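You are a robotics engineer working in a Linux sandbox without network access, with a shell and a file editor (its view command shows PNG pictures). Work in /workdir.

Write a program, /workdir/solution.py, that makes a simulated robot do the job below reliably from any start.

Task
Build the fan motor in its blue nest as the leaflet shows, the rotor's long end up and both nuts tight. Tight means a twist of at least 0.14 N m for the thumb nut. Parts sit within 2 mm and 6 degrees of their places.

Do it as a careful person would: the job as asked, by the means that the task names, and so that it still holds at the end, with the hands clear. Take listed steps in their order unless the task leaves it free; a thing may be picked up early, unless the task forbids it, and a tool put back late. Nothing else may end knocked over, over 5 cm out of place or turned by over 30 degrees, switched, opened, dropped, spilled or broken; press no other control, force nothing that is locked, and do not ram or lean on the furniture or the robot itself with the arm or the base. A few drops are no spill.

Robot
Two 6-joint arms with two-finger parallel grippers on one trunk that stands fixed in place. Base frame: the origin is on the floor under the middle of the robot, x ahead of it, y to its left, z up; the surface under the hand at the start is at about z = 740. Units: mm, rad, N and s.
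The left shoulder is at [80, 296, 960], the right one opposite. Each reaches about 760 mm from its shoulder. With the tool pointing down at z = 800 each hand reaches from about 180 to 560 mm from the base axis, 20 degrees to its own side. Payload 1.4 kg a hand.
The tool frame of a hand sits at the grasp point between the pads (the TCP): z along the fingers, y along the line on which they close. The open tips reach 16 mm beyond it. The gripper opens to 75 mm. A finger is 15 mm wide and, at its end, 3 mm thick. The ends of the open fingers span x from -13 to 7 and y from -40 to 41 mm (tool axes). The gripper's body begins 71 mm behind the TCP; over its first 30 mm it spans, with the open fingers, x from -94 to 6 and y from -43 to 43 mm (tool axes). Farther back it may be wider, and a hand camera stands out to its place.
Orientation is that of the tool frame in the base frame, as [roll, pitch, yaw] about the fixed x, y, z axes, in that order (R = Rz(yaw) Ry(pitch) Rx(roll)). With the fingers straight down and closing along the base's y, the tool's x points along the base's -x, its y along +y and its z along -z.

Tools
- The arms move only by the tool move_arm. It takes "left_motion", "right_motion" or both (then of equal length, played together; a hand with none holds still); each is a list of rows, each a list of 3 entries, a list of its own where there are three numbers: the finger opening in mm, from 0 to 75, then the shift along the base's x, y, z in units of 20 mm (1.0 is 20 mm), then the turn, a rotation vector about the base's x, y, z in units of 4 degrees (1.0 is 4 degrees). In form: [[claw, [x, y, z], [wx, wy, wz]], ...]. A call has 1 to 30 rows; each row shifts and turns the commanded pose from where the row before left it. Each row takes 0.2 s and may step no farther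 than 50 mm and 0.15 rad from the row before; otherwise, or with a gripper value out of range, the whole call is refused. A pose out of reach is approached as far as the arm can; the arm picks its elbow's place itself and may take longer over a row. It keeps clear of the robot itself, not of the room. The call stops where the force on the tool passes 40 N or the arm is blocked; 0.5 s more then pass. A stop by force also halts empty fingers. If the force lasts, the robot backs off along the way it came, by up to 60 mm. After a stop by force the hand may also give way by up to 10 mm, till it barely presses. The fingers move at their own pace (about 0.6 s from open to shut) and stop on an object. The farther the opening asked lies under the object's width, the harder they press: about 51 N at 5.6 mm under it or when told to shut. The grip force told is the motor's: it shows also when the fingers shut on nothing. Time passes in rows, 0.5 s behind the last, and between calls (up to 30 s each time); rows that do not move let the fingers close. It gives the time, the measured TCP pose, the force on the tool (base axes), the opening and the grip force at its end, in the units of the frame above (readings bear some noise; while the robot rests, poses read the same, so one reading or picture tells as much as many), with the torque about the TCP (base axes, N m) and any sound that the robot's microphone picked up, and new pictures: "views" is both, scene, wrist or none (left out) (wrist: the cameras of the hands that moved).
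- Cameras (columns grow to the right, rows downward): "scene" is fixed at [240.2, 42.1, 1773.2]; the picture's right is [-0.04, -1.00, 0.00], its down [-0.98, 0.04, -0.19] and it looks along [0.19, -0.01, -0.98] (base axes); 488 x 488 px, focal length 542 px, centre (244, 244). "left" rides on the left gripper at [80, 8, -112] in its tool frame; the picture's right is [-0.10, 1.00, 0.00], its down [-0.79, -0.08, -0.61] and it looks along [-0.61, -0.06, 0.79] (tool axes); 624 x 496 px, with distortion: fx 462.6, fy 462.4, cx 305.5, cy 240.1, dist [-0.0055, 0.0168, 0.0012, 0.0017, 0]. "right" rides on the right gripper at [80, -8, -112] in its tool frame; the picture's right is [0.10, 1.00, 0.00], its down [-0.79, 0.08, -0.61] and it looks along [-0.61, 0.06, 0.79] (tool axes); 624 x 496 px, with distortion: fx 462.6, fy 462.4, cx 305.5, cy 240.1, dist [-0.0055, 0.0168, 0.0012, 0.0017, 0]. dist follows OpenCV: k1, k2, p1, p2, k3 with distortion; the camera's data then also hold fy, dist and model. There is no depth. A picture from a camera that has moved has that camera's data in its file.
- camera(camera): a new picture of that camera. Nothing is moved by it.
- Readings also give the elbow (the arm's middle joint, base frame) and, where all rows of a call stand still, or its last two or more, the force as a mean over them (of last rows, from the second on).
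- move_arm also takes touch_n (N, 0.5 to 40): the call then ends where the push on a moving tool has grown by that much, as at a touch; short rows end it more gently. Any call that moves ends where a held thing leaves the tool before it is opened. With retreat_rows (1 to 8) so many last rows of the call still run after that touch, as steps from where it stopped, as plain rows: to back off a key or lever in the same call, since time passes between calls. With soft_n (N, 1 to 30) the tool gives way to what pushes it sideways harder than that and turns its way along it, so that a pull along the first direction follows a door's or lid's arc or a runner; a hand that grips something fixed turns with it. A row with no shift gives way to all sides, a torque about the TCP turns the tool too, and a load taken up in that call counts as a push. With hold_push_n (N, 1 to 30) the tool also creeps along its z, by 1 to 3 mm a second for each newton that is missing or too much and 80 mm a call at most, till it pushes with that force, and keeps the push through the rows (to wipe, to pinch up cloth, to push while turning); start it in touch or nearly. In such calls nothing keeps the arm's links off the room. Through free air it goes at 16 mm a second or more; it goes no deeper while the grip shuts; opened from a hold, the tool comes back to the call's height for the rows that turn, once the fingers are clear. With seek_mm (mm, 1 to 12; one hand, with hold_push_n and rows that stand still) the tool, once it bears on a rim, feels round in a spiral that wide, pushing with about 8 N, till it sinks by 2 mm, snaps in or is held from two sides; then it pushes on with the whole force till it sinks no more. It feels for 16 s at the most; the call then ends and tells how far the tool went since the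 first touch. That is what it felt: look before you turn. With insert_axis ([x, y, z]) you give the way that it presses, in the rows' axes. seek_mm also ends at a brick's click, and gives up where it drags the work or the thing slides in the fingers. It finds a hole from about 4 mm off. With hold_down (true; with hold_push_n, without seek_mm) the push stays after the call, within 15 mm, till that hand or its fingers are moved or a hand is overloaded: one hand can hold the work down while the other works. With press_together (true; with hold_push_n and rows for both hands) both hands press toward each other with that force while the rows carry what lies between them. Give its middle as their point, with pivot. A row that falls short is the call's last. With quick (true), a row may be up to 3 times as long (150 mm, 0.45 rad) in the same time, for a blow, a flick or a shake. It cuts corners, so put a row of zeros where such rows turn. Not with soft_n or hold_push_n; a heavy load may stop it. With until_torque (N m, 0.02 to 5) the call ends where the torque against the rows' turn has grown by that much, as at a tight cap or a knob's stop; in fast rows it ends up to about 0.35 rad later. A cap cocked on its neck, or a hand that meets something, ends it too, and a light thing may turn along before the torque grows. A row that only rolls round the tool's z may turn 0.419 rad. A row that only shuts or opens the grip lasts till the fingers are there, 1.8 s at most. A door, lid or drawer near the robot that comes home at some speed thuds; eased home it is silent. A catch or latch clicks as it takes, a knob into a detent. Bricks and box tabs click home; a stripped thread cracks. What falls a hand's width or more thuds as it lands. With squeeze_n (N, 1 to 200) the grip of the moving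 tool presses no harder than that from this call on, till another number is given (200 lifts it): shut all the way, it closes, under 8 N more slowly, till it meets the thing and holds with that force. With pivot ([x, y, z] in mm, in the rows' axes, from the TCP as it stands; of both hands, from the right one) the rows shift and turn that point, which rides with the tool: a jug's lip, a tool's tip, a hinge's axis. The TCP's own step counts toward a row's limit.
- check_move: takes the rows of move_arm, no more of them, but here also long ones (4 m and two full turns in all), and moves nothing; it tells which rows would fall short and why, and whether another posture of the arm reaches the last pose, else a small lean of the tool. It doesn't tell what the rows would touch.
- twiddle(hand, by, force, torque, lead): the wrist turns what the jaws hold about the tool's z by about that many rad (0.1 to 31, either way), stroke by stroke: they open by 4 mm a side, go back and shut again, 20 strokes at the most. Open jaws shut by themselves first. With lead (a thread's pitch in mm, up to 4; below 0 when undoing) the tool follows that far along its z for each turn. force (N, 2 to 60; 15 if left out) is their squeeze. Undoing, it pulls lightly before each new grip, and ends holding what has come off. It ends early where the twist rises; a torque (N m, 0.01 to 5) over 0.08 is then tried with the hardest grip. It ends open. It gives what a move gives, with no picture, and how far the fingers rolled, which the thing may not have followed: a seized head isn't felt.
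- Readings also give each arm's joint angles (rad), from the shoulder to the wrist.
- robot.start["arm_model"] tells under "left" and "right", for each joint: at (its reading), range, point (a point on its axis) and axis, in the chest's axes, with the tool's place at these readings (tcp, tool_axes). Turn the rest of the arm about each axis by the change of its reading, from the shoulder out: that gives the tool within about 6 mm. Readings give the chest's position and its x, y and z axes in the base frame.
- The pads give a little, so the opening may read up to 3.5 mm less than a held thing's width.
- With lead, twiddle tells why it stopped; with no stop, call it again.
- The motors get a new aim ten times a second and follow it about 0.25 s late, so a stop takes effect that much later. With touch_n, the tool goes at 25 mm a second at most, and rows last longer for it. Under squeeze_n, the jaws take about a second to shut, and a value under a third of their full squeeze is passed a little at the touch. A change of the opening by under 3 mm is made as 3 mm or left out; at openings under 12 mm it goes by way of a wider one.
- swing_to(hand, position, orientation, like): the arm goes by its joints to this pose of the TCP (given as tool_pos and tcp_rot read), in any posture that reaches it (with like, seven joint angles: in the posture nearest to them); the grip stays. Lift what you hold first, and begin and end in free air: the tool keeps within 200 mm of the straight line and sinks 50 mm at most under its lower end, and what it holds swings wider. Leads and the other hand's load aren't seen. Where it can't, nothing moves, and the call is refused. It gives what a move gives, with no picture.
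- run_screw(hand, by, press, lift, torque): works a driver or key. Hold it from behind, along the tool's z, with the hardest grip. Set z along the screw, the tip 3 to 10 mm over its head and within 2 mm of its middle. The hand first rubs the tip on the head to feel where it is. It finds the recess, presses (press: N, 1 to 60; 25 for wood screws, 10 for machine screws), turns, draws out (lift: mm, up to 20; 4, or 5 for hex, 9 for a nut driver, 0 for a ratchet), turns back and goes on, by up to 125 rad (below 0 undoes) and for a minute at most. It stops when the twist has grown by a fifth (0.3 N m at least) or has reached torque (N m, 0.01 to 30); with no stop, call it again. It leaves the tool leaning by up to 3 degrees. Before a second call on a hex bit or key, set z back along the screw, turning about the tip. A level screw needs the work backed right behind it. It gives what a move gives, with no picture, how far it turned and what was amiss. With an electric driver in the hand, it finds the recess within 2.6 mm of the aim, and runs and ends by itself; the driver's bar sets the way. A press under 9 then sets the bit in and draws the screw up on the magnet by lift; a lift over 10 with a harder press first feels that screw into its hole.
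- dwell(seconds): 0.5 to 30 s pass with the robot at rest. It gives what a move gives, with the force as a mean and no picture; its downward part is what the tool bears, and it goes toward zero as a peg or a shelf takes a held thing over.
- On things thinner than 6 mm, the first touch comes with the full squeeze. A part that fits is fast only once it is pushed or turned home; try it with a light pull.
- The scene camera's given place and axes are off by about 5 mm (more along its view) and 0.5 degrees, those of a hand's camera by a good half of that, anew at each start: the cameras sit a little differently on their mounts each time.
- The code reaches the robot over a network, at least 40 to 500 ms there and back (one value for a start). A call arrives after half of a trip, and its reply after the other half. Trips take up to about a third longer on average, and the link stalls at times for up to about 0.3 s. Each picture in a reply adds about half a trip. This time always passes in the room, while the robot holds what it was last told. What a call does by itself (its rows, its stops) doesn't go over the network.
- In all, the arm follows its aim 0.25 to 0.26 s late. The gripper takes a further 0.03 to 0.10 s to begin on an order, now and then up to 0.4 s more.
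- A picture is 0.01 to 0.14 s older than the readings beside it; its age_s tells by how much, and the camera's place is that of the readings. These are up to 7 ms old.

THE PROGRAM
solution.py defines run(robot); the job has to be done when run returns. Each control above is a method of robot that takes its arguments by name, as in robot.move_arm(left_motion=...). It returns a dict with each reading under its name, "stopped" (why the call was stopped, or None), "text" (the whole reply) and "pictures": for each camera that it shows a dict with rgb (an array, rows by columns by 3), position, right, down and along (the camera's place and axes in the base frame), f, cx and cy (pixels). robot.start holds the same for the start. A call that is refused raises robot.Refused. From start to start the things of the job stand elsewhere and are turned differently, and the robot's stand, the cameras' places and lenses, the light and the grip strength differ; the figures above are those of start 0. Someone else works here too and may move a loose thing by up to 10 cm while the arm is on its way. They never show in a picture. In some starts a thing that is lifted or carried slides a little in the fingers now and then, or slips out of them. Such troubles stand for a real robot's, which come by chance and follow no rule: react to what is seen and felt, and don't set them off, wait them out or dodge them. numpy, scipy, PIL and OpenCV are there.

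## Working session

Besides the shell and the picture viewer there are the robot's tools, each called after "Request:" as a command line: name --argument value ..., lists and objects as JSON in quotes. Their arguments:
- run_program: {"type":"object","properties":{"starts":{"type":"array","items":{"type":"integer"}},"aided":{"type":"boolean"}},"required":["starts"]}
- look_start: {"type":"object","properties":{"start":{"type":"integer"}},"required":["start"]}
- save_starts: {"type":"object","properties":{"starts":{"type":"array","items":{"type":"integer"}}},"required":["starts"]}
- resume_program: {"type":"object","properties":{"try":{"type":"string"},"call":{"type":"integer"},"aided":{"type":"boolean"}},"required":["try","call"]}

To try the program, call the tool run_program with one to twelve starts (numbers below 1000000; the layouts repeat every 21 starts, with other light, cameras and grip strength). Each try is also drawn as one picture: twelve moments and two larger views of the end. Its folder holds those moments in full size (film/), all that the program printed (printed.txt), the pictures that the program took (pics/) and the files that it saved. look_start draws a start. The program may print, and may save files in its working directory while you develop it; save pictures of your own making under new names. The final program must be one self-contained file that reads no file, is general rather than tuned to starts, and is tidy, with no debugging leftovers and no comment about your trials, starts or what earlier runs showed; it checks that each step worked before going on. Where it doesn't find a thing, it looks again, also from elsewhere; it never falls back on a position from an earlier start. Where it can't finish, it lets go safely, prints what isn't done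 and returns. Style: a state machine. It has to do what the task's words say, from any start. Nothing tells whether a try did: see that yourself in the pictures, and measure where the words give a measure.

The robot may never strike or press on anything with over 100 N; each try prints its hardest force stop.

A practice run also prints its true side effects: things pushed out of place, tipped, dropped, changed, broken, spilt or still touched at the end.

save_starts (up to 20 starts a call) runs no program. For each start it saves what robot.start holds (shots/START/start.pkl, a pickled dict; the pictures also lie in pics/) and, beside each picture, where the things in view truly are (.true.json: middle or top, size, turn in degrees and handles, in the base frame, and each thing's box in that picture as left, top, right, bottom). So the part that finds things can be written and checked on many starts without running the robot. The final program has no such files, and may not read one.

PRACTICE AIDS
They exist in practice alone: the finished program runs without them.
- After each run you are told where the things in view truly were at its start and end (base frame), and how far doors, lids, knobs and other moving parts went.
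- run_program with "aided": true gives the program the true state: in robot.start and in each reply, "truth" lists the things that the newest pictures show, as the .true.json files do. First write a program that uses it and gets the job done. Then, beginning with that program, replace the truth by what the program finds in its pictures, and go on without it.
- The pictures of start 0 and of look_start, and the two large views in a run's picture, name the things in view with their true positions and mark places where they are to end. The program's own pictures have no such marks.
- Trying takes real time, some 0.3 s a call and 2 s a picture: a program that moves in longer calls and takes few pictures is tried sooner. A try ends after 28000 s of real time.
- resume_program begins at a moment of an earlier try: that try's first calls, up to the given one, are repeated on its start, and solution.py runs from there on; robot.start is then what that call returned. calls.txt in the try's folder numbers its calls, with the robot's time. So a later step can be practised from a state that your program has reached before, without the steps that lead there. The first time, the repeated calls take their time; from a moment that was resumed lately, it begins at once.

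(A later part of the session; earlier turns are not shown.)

```bash
cd /workdir && wc -l src/*.py && cat src/a_geom.py src/b_shapes.py
```

```text
  258 src/a_geom.py
  256 src/b_shapes.py
  149 src/c_view.py
   59 src/d_arm.py
  398 src/e_hand.py
  181 src/f_survey.py
  182 src/g_site.py
  523 src/z_main.py
 2006 total
import collections
import enum
import itertools
import math

import cv2
import numpy as np
from scipy.spatial import ConvexHull
from scipy.spatial.transform import Rotation

# ---------------------------------------------------------------------------------------------
# Poses (4 x 4 matrices, mm)
# ---------------------------------------------------------------------------------------------

DEG = math.pi / 180
UP = np.array([0.0, 0.0, 1.0])


def pose(position=(0, 0, 0), rotation=None):
    t = np.eye(4)
    t[:3, 3] = position
    if rotation is not None:
        t[:3, :3] = rotation
    return t


def turn(rotvec):
    return cv2.Rodrigues(np.asarray(rotvec, float))[0]


def rotvec(rotation):
    return Rotation.from_matrix(rotation).as_rotvec()


def upright(position, yaw=0.0):
    return pose(position, turn(UP * yaw))


def inverse(t):
    return pose(-t[:3, :3].T @ t[:3, 3], t[:3, :3].T)


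def apply(t, points):
    return np.asarray(points, float) @ t[:3, :3].T + t[:3, 3]


def shifted(t, shift):
    return pose(t[:3, 3] + shift, t[:3, :3])


def nudged(t, step):
    """The pose shifted by step[:3] and turned about its own origin by step[3:], in outer axes."""
    return pose(t[:3, 3] + step[:3], turn(step[3:]) @ t[:3, :3])


def difference(a, b):
    """The step that nudges b onto a."""
    return np.r_[a[:3, 3] - b[:3, 3], rotvec(a[:3, :3] @ b[:3, :3].T)]


def separation(a, b):
    """About how far the points of a small thing differ between two poses."""
    return float(np.linalg.norm(difference(a, b) * [1, 1, 1, 40, 40, 40]))


def yaw_of(t):
    return math.atan2(t[1, 0], t[0, 0])


def lean_of(t):
    return math.acos(np.clip(t[2, 2], -1, 1))


def wrap(angle, period=2 * math.pi):
    return (angle + period / 2) % period - period / 2


def unit(v):
    return v / np.maximum(np.linalg.norm(v, axis=-1, keepdims=True), 1e-9)


def level(heading):
    return np.array([math.cos(heading), math.sin(heading), 0.0])


def heading_of(tool):
    return math.atan2(-tool[0, 1], tool[1, 1])


def tool_axes(heading, tilt):
    """Fingers down, closing level, their tips swung out by `tilt` toward `heading`."""
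    return turn(UP * heading) @ turn([0, -tilt, 0]) @ np.diag([-1.0, 1.0, -1.0])


# ---------------------------------------------------------------------------------------------
# Shapes: solids that hide things, and edges to be found in pictures
# ---------------------------------------------------------------------------------------------


class Prism:
    """An upright cylinder or square block, with a round or square bore if one is given."""

    def __init__(self, half, z, centre=(0, 0), bore=0.0, square=False, square_bore=False):
        self.half = np.ones(2) * half
        self.z = z
        self.centre = np.array(centre, float)
        self.bore = bore
        self.square = square
        self.square_bore = square_bore

    def moved(self, shift):
        return Prism(self.half, np.add(self.z, shift[2]), self.centre + shift[:2], self.bore, self.square,
                     self.square_bore)

    def hides(self, points, eye):
        ray = eye - points
        dz = np.where(np.abs(ray[:, 2]) < 1e-6, 1e-6, ray[:, 2])
        ends = (np.array(self.z)[:, None] - points[:, 2]) / dz
        near, far = np.maximum(ends.min(0), 0), np.minimum(ends.max(0), 1)
        a = points[:, :2] + near[:, None] * ray[:, :2] - self.centre
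        run = (far - near)[:, None] * ray[:, :2] + 1e-9
        if self.square:
            cuts = np.stack([(-self.half - a) / run, (self.half - a) / run])
            hit = np.maximum(cuts.min(0).max(1), 0) < np.minimum(cuts.max(0).min(1), 1)
        else:
            along = np.clip(-(a * run).sum(1) / (run * run).sum(1), 0, 1)
            hit = np.linalg.norm(a + along[:, None] * run, axis=1) < self.half[0]
        if self.bore:
            order = np.inf if self.square_bore else 2
            hit &= np.linalg.norm([a, a + run], ord=order, axis=2).max(0) > self.bore
        return hit & (near < far)

    def distance(self, points):
        flat = np.abs(points[:, :2] - self.centre)
        if self.square:
            over = flat - self.half
            side = np.linalg.norm(np.maximum(over, 0), axis=1) + np.minimum(over.max(1), 0)
        else:
            side = np.linalg.norm(flat, axis=1) - self.half[0]
        if self.bore:
            order = np.inf if self.square_bore else 2
            side = np.maximum(side, self.bore - np.linalg.norm(flat, ord=order, axis=1))
        height = np.maximum(self.z[0] - points[:, 2], points[:, 2] - self.z[1])
        return np.hypot(np.maximum(side, 0), np.maximum(height, 0)) + np.minimum(np.maximum(side, height), 0)


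class Hull:
    """The convex solid round some corners."""

    def __init__(self, corners, margin=0.0):
        self.corners = np.array(corners, float)
        self.planes = np.unique(ConvexHull(corners).equations.round(5), axis=0)
        self.planes[:, 3] -= margin

    def hides(self, points, eye):
        height = points @ self.planes[:, :3].T + self.planes[:, 3]
        rate = (eye - points) @ self.planes[:, :3].T + 1e-9
        cut = -height / rate
        enter = np.where(rate < 0, cut, 0).max(1)
        leave = np.where(rate > 0, cut, 1).min(1)
        return np.maximum(enter, 0) < np.minimum(leave, 1)

    def distance(self, points):
        return (points @ self.planes[:, :3].T + self.planes[:, 3]).max(1)


# How the colour (red, green, blue) changes across an edge, outward; ANY takes every change.
ANY = (0.0, 0.0, 0.0)
DARKER = (-0.58, -0.58, -0.58)
BRIGHTER = (0.58, 0.58, 0.58)
FROM_BLUE = (0.4, 0.6, -1.0)
TO_BLUE = (-0.9, -0.1, 1.0)
FROM_BRASS = (-1.0, 0.0, 0.8)
FROM_COPPER = (-1.0, 0.2, 0.6)
FROM_RED = (-1.0, 0.6, 0.6)
TO_RED = (1.0, -0.6, -0.6)


class Shape:
    """A rigid thing. Each edge sample has a place, a tangent, an outward way and a colour change."""

    def __init__(self, solids=()):
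        self.solids = list(solids)
        self.samples = np.zeros((0, 12))
        self.flanks = np.zeros((0, 7))

    def add(self, places, tangents, outward, colour):
        columns = [np.broadcast_to(c, np.shape(places)) for c in (places, tangents, outward, colour)]
        self.samples = np.vstack([self.samples, np.hstack(columns)])

    def joined(self, other, shift=(0, 0, 0)):
        """This shape with another one, whose origin lies at `shift`."""
        both = Shape(self.solids + [solid.moved(shift) for solid in other.solids])
        both.samples = np.vstack([self.samples, other.samples + np.r_[shift, np.zeros(9)]])
        both.flanks = np.vstack([self.flanks, other.flanks + np.r_[shift, np.zeros(4)]])
        return both

    def distance(self, points):
        return min(solid.distance(points).min() for solid in self.solids)

    def rods(self):
        """Balls (x, y, z, radius) that fill the thin upright solids, such as studs."""
        return np.array([[*solid.centre, z, solid.half[0]] for solid in self.solids if solid.half[0] < 4
                         for z in np.arange(solid.z[1] - 1, solid.z[0], -3)]).reshape(-1, 4)

    def line(self, start, end, outward, colour=ANY, pitch=2.5):
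        start, end = np.array(start, float), np.array(end, float)
        count = max(2, int(np.linalg.norm(end - start) / pitch))
        along = (np.arange(count)[:, None] + 0.5) / count
        self.add(start + along * (end - start), unit(end - start), outward, colour)

    def circle(self, radius, z, colour=ANY, centre=(0, 0), outward=(1, 0), pitch=1.6, arc=(0, 360)):
        """`outward` is (radial, upward)."""
        count = max(4, int((arc[1] - arc[0]) * DEG * radius / pitch))
        angle = (arc[0] + (np.arange(count) + 0.5) / count * (arc[1] - arc[0])) * DEG
        radial = np.c_[np.cos(angle), np.sin(angle), np.zeros(count)]
        self.add(radius * radial + [*centre, z], np.cross(UP, radial),
                 outward[0] * radial + outward[1] * UP, colour)

    def outline(self, half, z, colour=ANY, outward=(1, 0), corner=0.0, trim=1.0):
        half = np.ones(2) * half
        for quarter, (sx, sy) in enumerate([(1, 1), (-1, 1), (-1, -1), (1, -1)]):
            normal = np.array([[1, 0, 0], [0, 1, 0], [-1, 0, 0], [0, -1, 0]][quarter], float)
            middle = normal * [*half, 0] + UP * z
            span = np.cross(UP, normal) * (half[1 - quarter % 2] - (corner or trim))
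            self.line(middle - span, middle + span, outward[0] * normal + outward[1] * UP, colour)
            if corner:
                self.circle(corner, z, colour, (half - corner) * [sx, sy], outward,
                            arc=(90 * quarter, 90 * quarter + 90))

    def flank(self, radius, z, colour=ANY, centre=(0, 0), pitch=2.0):
        """The two sides of a cylinder; where they lie depends on the point of view."""
        count = max(1, int((z[1] - z[0]) / pitch))
        heights = z[0] + (np.arange(count) + 0.5) / count * (z[1] - z[0])
        self.flanks = np.vstack([self.flanks, [[*centre, h, radius, *colour] for h in heights]])

    def edges(self, eye):
        axis, radius = self.flanks[:, :3], self.flanks[:, 3:4]
        toward = (eye - axis) * [1, 1, 0]
        cosine = np.minimum(radius / np.linalg.norm(toward + 1e-9, axis=1, keepdims=True), 1)
        rows = [self.samples]
        for side in (1, -1):
            radial = unit(toward) * cosine + side * np.cross(UP, unit(toward)) * np.sqrt(1 - cosine ** 2)
            rows.append(np.hstack([axis + radius * radial, np.broadcast_to(UP, axis.shape),
                                   radial, self.flanks[:, 4:]]))
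        return np.vstack(rows)


def hidden(points, eye, bodies):
    """Which points lie behind one of the bodies, given as (shape, pose)."""
    points = points + 0.5 * unit(eye - points)
    behind = np.zeros(len(points), bool)
    for shape, place in bodies:
        back = inverse(place)
        local, local_eye = apply(back, points), apply(back, eye)
        for solid in shape.solids[::-1]:
            behind[~behind] = solid.hides(local[~behind], local_eye)
    return behind


# ---------------------------------------------------------------------------------------------
# The gripper, in its tool frame
# ---------------------------------------------------------------------------------------------

FINGER_FRONT = 6.5  # x of the straight face on the camera's side
FINGER_END = 16.4  # z of the tips
FINGER_THICKNESS = [(16.4, 2.9), (-10.5, 7.8), (-47.0, 22.5), (-61.0, 24.0)]  # z, outer y
FINGER_BACK = [(16.4, -5.2, 0.0), (4.0, -16.6, 0.2), (-16.0, -34.6, 1.4), (-36.0, -53.2, 2.8),
               (-61.0, -90.0, 4.0)]  # z, x and inner y of the sloping edge
LENS = np.array([80.0, 0.0, -112.0])
HAND_BALLS = np.array([[-10, 0, -20, 62], [-43, 0, -86, 80], [-43, 0, -150, 60], [40, 0, -115, 36],
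                       [88, 0, -122, 36]], float)  # x, y, z, radius


def finger_section(z):
    """(x of the sloping edge, inner y, outer y) of a finger at a place along it."""
    back, thickness = np.array(FINGER_BACK[::-1]), np.array(FINGER_THICKNESS[::-1])
    return (np.interp(z, back[:, 0], back[:, 1]), np.interp(z, back[:, 0], back[:, 2]),
            np.interp(z, thickness[:, 0], thickness[:, 1]))


def gripper_points(opening):
    """Points on the fingers and on the lower side of the gripper and its camera."""
    points = []
    for z in np.arange(FINGER_END, -61, -4.0):
        back, inner, outer = finger_section(z)
        for share in np.linspace(0, 1, 2 + int((FINGER_FRONT - back) / 7)):
            x = FINGER_FRONT + share * (back - FINGER_FRONT)
            for y in np.linspace(inner, outer + share * (inner + 2.5 - outer), 2 if share else 2 + int(outer / 6)):
                points += [(x, opening / 2 + y, z), (x, -opening / 2 - y, z)]
    points += itertools.product(np.linspace(-40, 7, 4), np.linspace(-1, 1, 13) * (opening / 2 + 25), [-60])
    points += itertools.product(np.linspace(-94, 7, 9), np.linspace(-45, 45, 9), [-71])
    points += itertools.product((15, 30, 45, 60), (-12, 0, 12), [-100])
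    points += [(88 + 19 * math.cos(angle), y, -122 + 19 * math.sin(angle))
               for angle in np.arange(-1, 3.5, 0.6) for y in (-24, -12, 0, 12, 24)]
    return np.array(points, float)


def gripper_shape(opening, side, margin=0.6):
    """`side` is +1 for the left hand and -1 for its mirror image, the right one."""
    shape = Shape()
    for way in (1, -1):
        def at(x, y, z):
            return [x, way * (opening / 2 + y), z]

        for levels in ((FINGER_END, -10.5), (-10.5, -36.0), (-36.0, -61.0)):
            corners = []
            for z in levels:
                back, inner, outer = finger_section(z)
                corners += [at(FINGER_FRONT, inner, z), at(FINGER_FRONT, outer, z),
                            at(back, inner, z), at(back, inner + 2.5, z)]
            shape.solids.append(Hull(corners, margin))
        shape.line(at(FINGER_FRONT, 3.18, 15), at(FINGER_FRONT, 7.39, -8), [0, way, 0], pitch=1.5)
        shape.line(at(FINGER_FRONT, 8.79, -13), at(FINGER_FRONT, 19.98, -40), [0, way, 0], pitch=1.5)
        shape.line(at(FINGER_FRONT, 0.2, 16.6), at(FINGER_FRONT, 2.4, 16.6), [0, 0, 1], pitch=0.5)
        sloping = [at(*finger_section(z)[:2], z) for z in (14, 4, -16, -24 if way == side else -34)]
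        for start, end in zip(sloping, sloping[1:]):
            shape.line(start, end, [0, -way, 0], pitch=2.0)
    rail = side * (opening / 2 + np.array([-38.0, 25.0]))
    shape.solids.append(Hull(list(itertools.product((-40, 7), rail, (-60, -72))), margin))
    shape.solids.append(Hull(list(itertools.product((-94, 7), (-45, 45), (-71, -101))), margin))
    return shape


# ---------------------------------------------------------------------------------------------
# The nest and the motor's parts, each with its origin in the middle of its foot
# ---------------------------------------------------------------------------------------------

BENCH = 740.0
CORNER = 23.25  # the posts, studs and corner holes lie at plus and minus this
CORNERS = [(sx * CORNER, sy * CORNER) for sx in (1, -1) for sy in (1, -1)]
STUDS = [(CORNER, -CORNER), (-CORNER, CORNER)]
STUD_TOP = 78.5


def nest_shape():
    shape = Shape([Prism((43.1, 57.05), (0, 7.65), square=True),
                   Prism(41.5, (7.65, 17.1), bore=30.3, square=True, square_bore=True)])
    shape.outline((43.1, 57.05), 7.65)
    shape.outline((43.1, 57.05), 1.2, FROM_BLUE, (0.3, -1))
    shape.outline(41.5, 17.1)
    shape.outline(30.3, 17.1, outward=(-1, 0))
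    return shape


def rear_shape():
    """The rear bracket; its origin is that of the nest in which it lies."""
    shape = Shape([Prism(29.0, (8, 14.0), square=True, bore=5.0), Prism(14.4, (14.0, 17.4), bore=11.7)])
    shape.circle(14.4, 17.4)
    shape.circle(11.7, 17.4, outward=(-1, 0))
    shape.circle(5.0, 14.1, DARKER, outward=(-1, 0))
    for centre in CORNERS:
        shape.solids.append(Prism(5.03, (14.0, 29.95), centre))
        shape.circle(5.03, 29.95, centre=centre)
        shape.flank(5.03, (18, 28), centre=centre)
    for centre in STUDS:
        shape.solids.append(Prism(2.5, (29.95, STUD_TOP - 0.8), centre))
        shape.flank(2.5, (68.3, 76.2), centre=centre, pitch=1)
        shape.circle(2.5, 66.6, centre=centre, outward=(0.3, -1), pitch=0.8)
        shape.circle(1.65, STUD_TOP, centre=centre, outward=(1, 1), pitch=0.8)
    return shape


def bearing_shape():
    shape = Shape([Prism(10.6, (0, 6.4), bore=4.6)])
    shape.circle(11.1, 6.56, pitch=1.3)
    shape.circle(10.95, 0, outward=(0.3, -1), pitch=2.5)
    shape.flank(10.95, (1, 6))
    shape.circle(9.08, 7, FROM_RED, pitch=1.3)
    shape.circle(6.21, 7, TO_RED, pitch=1.3)
    shape.circle(3.96, 6.3, DARKER, outward=(-1, 0), pitch=1.3)
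    return shape


def rounded_slab(half, z, bore=0.0):
    return [Prism((half, 23), z, square=True, bore=bore), Prism((23, half), z, square=True, bore=bore),
            *(Prism(half - CORNER, z, centre) for centre in CORNERS)]


def stator_shape():
    shape = Shape([*rounded_slab(28.3, (8.2, 27.7), 18.2), Prism(24.8, (0, 35.2), bore=19.6)])
    shape.outline(28.65, 27.9, corner=5.6)
    shape.outline(28.65, 8.05, outward=(0.3, -1), corner=5.6)
    for centre in CORNERS:
        shape.circle(2.87, 27.9, DARKER, centre, (-1, 0), pitch=1.5)
        shape.flank(5.5, (10, 26), centre=centre)
    shape.circle(25.25, 35.6, FROM_COPPER, pitch=2.5)
    shape.circle(19.3, 35.6, FROM_COPPER, outward=(-1, 0), pitch=2.5)
    shape.circle(24.95, 28.0, FROM_COPPER, outward=(0.3, -1), pitch=2.5)
    shape.flank(24.95, (29, 35), FROM_COPPER)
    shape.circle(17.7, 27.9, DARKER, outward=(-1, 0), pitch=2.5)
    return shape


def rotor_shape():
    shape = Shape([Prism(17.1, (20.4, 39.6)), Prism(5.6, (11, 48.5)), Prism(3.5, (0, 92))])
    shape.circle(17.6, 39.9, DARKER)
    shape.circle(17.4, 36.8, DARKER, outward=(0.3, -1))
    shape.circle(17.4, 23.0, BRIGHTER, outward=(0.3, -1))
    shape.circle(17.4, 20.0, outward=(0.3, -1))
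    shape.flank(17.4, (24, 36), BRIGHTER)
    shape.circle(6.0, 48.8)
    shape.flank(6.0, (42, 48))
    shape.flank(3.8, (51, 91))
    shape.flank(3.8, (1, 10))
    return shape


def bracket_shape():
    shape = Shape([*rounded_slab(28.7, (16.2, 19.8)), Prism(11.5, (19, 23.3), bore=5.3), Prism(14, (13, 17))])
    shape.outline(29.15, 20.0, corner=6.3)
    shape.outline(29.15, 16.05, outward=(0.3, -1), corner=6.3)
    for centre in CORNERS:
        shape.solids.append(Prism(5.2, (0, 16.2), centre))
        shape.circle(2.85, 20.0, DARKER, centre, (-1, 0), pitch=1.5)
        shape.flank(5.5, (1, 15), centre=centre)
        shape.circle(5.5, 0, centre=centre, outward=(0.3, -1))
    shape.circle(11.9, 23.55)
    shape.circle(11.9, 20.1, outward=(0.3, -1))
    shape.circle(5.05, 23.55, DARKER, outward=(-1, 0))
    return shape


def nut_shape():
    shape = Shape([Prism(8.5, (4.0, 11.5), bore=3), Prism(5.2, (0, 4.0))])
    shape.circle(8.99, 12, FROM_BRASS, pitch=1.2)
    shape.circle(8.99, 3.85, FROM_BRASS, outward=(0.3, -1), pitch=1.2)
    shape.flank(8.85, (4.5, 11), FROM_BRASS, pitch=1)
    shape.circle(2.76, 11.87, DARKER, outward=(-1, 0), pitch=1)
    shape.circle(5.5, 0, FROM_BRASS, outward=(0.3, -1), pitch=1.2)
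    return shape


NEST = nest_shape()
REAR = rear_shape()


class Kind:
    """A kind of part.

    Finding it: seen from above at the height `face`, each of its `signs` (colour, inner radius, outer
    radius, share) is a ring of which at least that share has the colour.
    Holding it: the fingers' lowest corners lie `hold` above its foot and `behind` short of its axis.
    """

    def __init__(self, name, shape, height, radius, face, signs, width, hold, behind, weight, square=False):
        self.name = name
        self.shape = shape
        self.height = height
        self.radius = radius
        self.face = face
        self.signs = signs
        self.width = width
        self.hold = hold
        self.behind = behind
        self.weight = weight
        self.square = square
        self.claw = min(75.0, width + 20.0)
        self.bounds = Shape([Prism(radius, (0, face + 1)), Prism(width / 2, (0, height))])

    def grasp(self, foot, heading, tilt):
        axes = tool_axes(heading, tilt)
        corner = foot + self.hold * UP - self.behind * level(heading)
        return pose(corner - axes @ [FINGER_FRONT, 0, FINGER_END], axes)

    def turns(self, foot):
        return [upright(foot, yaw * DEG) for yaw in (range(0, 90, 6) if self.square else [0])]

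    def underside(self):
        return np.array([[0, 0, 0], *(self.radius * level(angle) for angle in np.arange(0, 6, 0.5))])


BEARING = Kind("bearing", bearing_shape(), height=7, radius=11, face=7,
               signs=[("red", 5.5, 9.5, 0.25), ("mat", 16, 22, 0.55)],
               width=22, hold=2.5, behind=2, weight=0.1)
STATOR = Kind("stator", stator_shape(), height=36, radius=39, face=35,
              signs=[("copper", 19, 26, 0.3), ("dark", 0, 13, 0.3)],
              width=58, hold=11, behind=6, weight=3.0, square=True)
ROTOR = Kind("rotor", rotor_shape(), height=93, radius=17.5, face=40,
             signs=[("grey", 6, 16, 0.6), ("dark", 17, 26, 0.03), ("mat", 22, 30, 0.3)],
             width=8, hold=58, behind=4, weight=1.7)
BRACKET = Kind("front bracket", bracket_shape(), height=24, radius=39, face=20,
               signs=[("grey", 13, 27, 0.75), ("dark", 0, 5, 0.15), ("mat", 44, 52, 0.35)],
               width=58, hold=8, behind=5, weight=0.5, square=True)
NUT = Kind("thumb nut", nut_shape(), height=12, radius=9, face=12,
           signs=[("brass", 3.5, 8.5, 0.55), ("mat", 15, 21, 0.5)],
           width=18, hold=4.5, behind=2, weight=0.2)
KINDS = (STATOR, BRACKET, ROTOR, BEARING, NUT)


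class Step:
    """One step of the leaflet. Heights are those of the part's foot over the nest's.

    The part has to be in line at each of its `gates`, drops by itself to `rest` and ends at `seat`.
    Fingertips `span` apart can press on its `face`.
    """

    def __init__(self, name, kind, gates, seat, span, rest=None, centre=(0.0, 0.0)):
        self.name = name
        self.kind = kind
        self.gates = gates
        self.seat = seat
        self.span = span
        self.rest = seat if rest is None else rest
        self.centre = centre


STEPS = (Step("lower bearing", BEARING, [17.6], seat=14.0, span=12, rest=16.9),
         Step("stator", STATOR, [70.5], seat=22.0, span=42),
         Step("rotor", ROTOR, [37.6, 30.0, 21.0], seat=10.0, span=18),
         Step("upper bearing", BEARING, [102.5], seat=58.7, span=12),
         Step("front bracket", BRACKET, [87.0, 78.5, 53.0], seat=50.2, span=30),
         Step("first nut", NUT, [78.3], seat=70.0, span=10, rest=74.6, centre=STUDS[0]),
         Step("second nut", NUT, [78.3], seat=70.0, span=10, rest=74.6, centre=STUDS[1]))
```

```bash
cd /workdir && cat src/c_view.py src/d_arm.py
```

```text
# ---------------------------------------------------------------------------------------------
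# Pictures, and fitting shapes to them
# ---------------------------------------------------------------------------------------------

# How far (pixels) a fit looks for edges, round by round.
NARROW = (4, 3, 2, 1.5, 1, 0.8, 0.8)
WIDE = (8, 6, 6, 4, 4, 3, 2, 1.5, 1, 0.8, 0.8)


class Fit:
    """A pose found in a picture, with its information matrix and the share of edges that agree."""

    def __init__(self, place, information, agreement, count):
        self.place = place
        self.information = information
        self.agreement = agreement
        self.count = count

    def good(self, agreement=0.55, count=25):
        return self.agreement >= agreement and self.count >= count


class View:
    """An undistorted picture and the pose of its camera (x right, y down, z along)."""

    def __init__(self, picture):
        self.focal = np.array([picture["f"], picture.get("fy", picture["f"])], float)
        self.centre = np.array([picture["cx"], picture["cy"]], float)
        rgb = np.ascontiguousarray(picture["rgb"]).astype(np.float32)
        self.size = np.array(rgb.shape[1::-1])
        if picture.get("dist") is not None:
            matrix = np.diag([*self.focal, 1.0])
            matrix[:2, 2] = self.centre
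            maps = cv2.initUndistortRectifyMap(matrix, np.array(picture["dist"], float), None, matrix,
                                               tuple(map(int, self.size)), cv2.CV_32FC1)
            rgb = cv2.remap(rgb, *maps, cv2.INTER_CUBIC, borderMode=cv2.BORDER_REPLICATE)
        self.rgb = np.clip(rgb, 0, 255)
        smooth = cv2.GaussianBlur(self.rgb, (0, 0), 0.7)
        self.slope = [cv2.Scharr(smooth, cv2.CV_32F, *axis) / 32 for axis in ((1, 0), (0, 1))]
        self.level = cv2.GaussianBlur(self.rgb.mean(2), (0, 0), 4) + 25
        axes = np.array([picture["right"], picture["down"], picture["along"]], float).T
        self.camera = pose(picture["position"], Rotation.from_matrix(axes).as_matrix())

    @property
    def eye(self):
        return self.camera[:3, 3]

    def project(self, points):
        local = apply(inverse(self.camera), points)
        return local[..., :2] / np.maximum(local[..., 2:], 1) * self.focal + self.centre

    def inside(self, pixels, border=3):
        return ((pixels > border) & (pixels < self.size - 1 - border)).all(-1)

    def rays(self, pixels):
        flat = (np.asarray(pixels, float) - self.centre) / self.focal
        return np.concatenate([flat, np.ones_like(flat[..., :1])], -1) @ self.camera[:3, :3].T

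    def on_level(self, pixels, z):
        ray = self.rays(pixels)
        return self.eye + ray * (z - self.eye[2]) / np.minimum(ray[..., 2:], -1e-3)

    def read(self, image, pixels):
        pixels = np.asarray(pixels, np.float32)
        return cv2.remap(image, pixels[..., 0], pixels[..., 1], cv2.INTER_LINEAR)

    def edges(self, shape, place, others=()):
        """The visible edge samples: places in the shape's frame, normals in the picture, colours."""
        rows = shape.edges(apply(inverse(place), self.eye))
        rows = rows[self.inside(self.project(apply(place, rows[:, :3])))]
        rows = rows[~hidden(apply(place, rows[:, :3] + 0.15 * rows[:, 6:9]), self.eye, [(shape, place), *others])]
        pixels = self.project(apply(place, rows[:, :3]))
        along = self.project(apply(place, rows[:, :3] + 0.1 * rows[:, 3:6])) - pixels
        out = self.project(apply(place, rows[:, :3] + 0.1 * rows[:, 6:9])) - pixels
        normals = unit(along[:, ::-1] * [1, -1])
        return rows[:, :3], normals * np.sign((normals * out).sum(1, keepdims=True) + 1e-12), rows[:, 9:]

    def strength(self, pixels, normals, colours):
        """How well an edge of the given kind shows at each pixel (samples by candidates), 0 to 1."""
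        slope = sum(self.read(self.slope[k], pixels) * normals[:, k, None, None] for k in (0, 1))
        signed = np.maximum((slope * colours[:, None]).sum(2), 0)
        free = ~colours.any(1, keepdims=True)
        contrast = np.where(free, np.linalg.norm(slope, axis=2), signed) / (self.read(self.level, pixels) + 1e-3)
        return contrast ** 2 / (contrast ** 2 + 0.035 ** 2), contrast

    def best_shift(self, shape, place, reach, others=(), pitch=2.0):
        """The shift in the picture at which the shape's edges show best, and their mean strength."""
        local, normals, colours = self.edges(shape, place, others)
        if len(local) < 10:
            return np.zeros(2), 0.0
        keep = slice(None, None, max(1, len(local) // 120))
        steps = np.arange(-reach, reach + 0.1, pitch)
        shifts = np.stack(np.meshgrid(steps, steps), -1).reshape(-1, 2)
        pixels = self.project(apply(place, local[keep]))[:, None] + shifts
        score = self.strength(pixels, normals[keep], colours[keep])[0].mean(0)
        return shifts[score.argmax()], float(score.max())

    def locate(self, shape, place, reach, others=()):
        """The pose shifted across the line of sight to where the shape shows best, and how well."""
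        middle = apply(place, shape.samples[:, :3].mean(0))
        shift, score = self.best_shift(shape, place, reach, others, max(1.0, reach / 22))
        before, after = unit(self.rays(self.project(middle) + [[0, 0], shift]))
        return shifted(place, (after - before) * np.linalg.norm(middle - self.eye)), score

    def search(self, shape, places, reach, others=()):
        """The best of several guessed poses, each shifted to where the shape shows best."""
        return max((self.locate(shape, place, reach, others) for place in places), key=lambda found: found[1])

    def match(self, pixels, normals, colours, spread):
        """For each sample, the offset along its normal to the likeliest edge, and a weight."""
        steps = np.arange(-2.5 * spread - 1.5, 2.5 * spread + 1.6, 0.5)
        strength, contrast = self.strength(pixels[:, None] + normals[:, None] * steps[:, None], normals, colours)
        before, middle, after = contrast[:, :-2], contrast[:, 1:-1], contrast[:, 2:]
        peak = (middle >= before) & (middle > after)
        offsets = steps[1:-1] + 0.25 * (before - after) / np.minimum(before - 2 * middle + after, -1e-9) * peak
        weights = peak * strength[:, 1:-1] * np.exp(-0.5 * (offsets / spread) ** 2)
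        best = (np.arange(len(pixels)), weights.argmax(1))
        return offsets[best], weights[best]

    def fit(self, shape, prior, covariance, others=(), start=None, spreads=NARROW):
        """Refines the shape's pose on its edges; `covariance` is that of a nudge of `prior`."""
        place = prior if start is None else start
        stiffness = np.linalg.inv(covariance)
        sampled = None
        for spread in spreads:
            if sampled is None or separation(place, sampled) > 1:
                sampled = place
                local, normals, colours = self.edges(shape, place, others)
            if len(local) < 8:
                return Fit(prior, np.zeros((6, 6)), 0.0, 0)
            points = apply(place, local)
            pixels = self.project(points)
            offsets, weights = self.match(pixels, normals, colours, spread)
            pull = np.stack([((self.project(points + 0.01 * axis) - pixels) * normals).sum(1) / 0.01
                             for axis in np.eye(3)], 1)
            jacobian = np.hstack([pull, np.cross(points - place[:3, 3], pull)])
            scale = weights / (0.5 + 0.5 * spread) ** 2 / 2
            information = jacobian.T @ (jacobian * scale[:, None])
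            step = np.linalg.solve(information + stiffness,
                                   jacobian.T @ (scale * offsets) + stiffness @ difference(prior, place))
            place = nudged(place, step)
        return Fit(place, information, float((weights > 0.25).mean()), len(local))


def uncertainty(shift, angle):
    """A covariance from spreads of the shift (mm) and of the turn (degrees), each one or three."""
    return np.diag(np.r_[np.ones(3) * shift, np.ones(3) * angle * DEG] ** 2)


# ---------------------------------------------------------------------------------------------
# Arm kinematics
# ---------------------------------------------------------------------------------------------


class Chain:
    """The six joints of one arm, from the model that the robot gives."""

    def __init__(self, start, name):
        model = start["arm_model"][name]
        chest = pose(start["chest position"], Rotation.from_matrix(np.array(start["chest axes"]).T).as_matrix())
        self.used = [i for i, axis in enumerate(model["axis"]) if np.linalg.norm(axis) > 0.5]
        self.zero = np.array(model["at"])[self.used]
        self.limits = np.array(model["range"])[self.used]
        self.points = apply(chest, np.array(model["point"])[self.used])
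        self.axes = unit(np.array(model["axis"])[self.used] @ chest[:3, :3].T)
        self.tool = chest @ pose(model["tcp"], Rotation.from_matrix(np.array(model["tool_axes"]).T).as_matrix())

    def frames(self, joints):
        """The tool's pose, and a point on each joint's axis and its direction."""
        moved, points, axes = np.eye(4), [], []
        for point, axis, angle in zip(self.points, self.axes, joints - self.zero):
            points.append(apply(moved, point))
            axes.append(moved[:3, :3] @ axis)
            rotation = turn(axis * angle)
            moved = moved @ pose(point - rotation @ point, rotation)
        return moved @ self.tool, np.array(points), np.array(axes)

    def forward(self, joints):
        return self.frames(joints)[0]

    def jacobian(self, joints):
        tool, points, axes = self.frames(joints)
        return np.vstack([np.cross(axes, tool[:3, 3] - points).T, axes.T])

    def guess(self, target):
        """Joint angles, elbow up, from which to search for a pose with the fingers down or outward."""
        way = apply(target, [-43, 0, -167]) - self.points[0]
        heading = math.atan2(way[1], way[0])
        local = turn(-UP * heading) @ target[:3, :3]
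        pitch = math.atan2(local[0, 2], -local[2, 2])
        bend = 2 * math.acos(min(0.95, math.hypot(*way[:2]) / 540))
        return np.array([heading * self.axes[0][2], 1.5 - bend / 1.6, bend, 1.5 - pitch - bend / 2.7, 1.57, 0.0])

    def solve(self, target, joints, steps=25):
        """Joint angles for a tool pose, starting from `joints`, and what is missed (mm)."""
        weights = np.r_[np.ones(3), np.ones(3) * 200]
        joints = np.array(joints, float)
        for _ in range(steps):
            tool, points, axes = self.frames(joints)
            miss = difference(target, tool) * weights
            if np.linalg.norm(miss) < 0.01:
                break
            jacobian = np.vstack([np.cross(axes, tool[:3, 3] - points).T, 200 * axes.T])
            step = np.linalg.solve(jacobian.T @ jacobian + 9 * np.eye(6), jacobian.T @ miss)
            joints = np.clip(joints + step * min(1, 0.4 / (np.abs(step).max() + 1e-12)), *self.limits.T)
        return joints, float(np.linalg.norm(miss))
```

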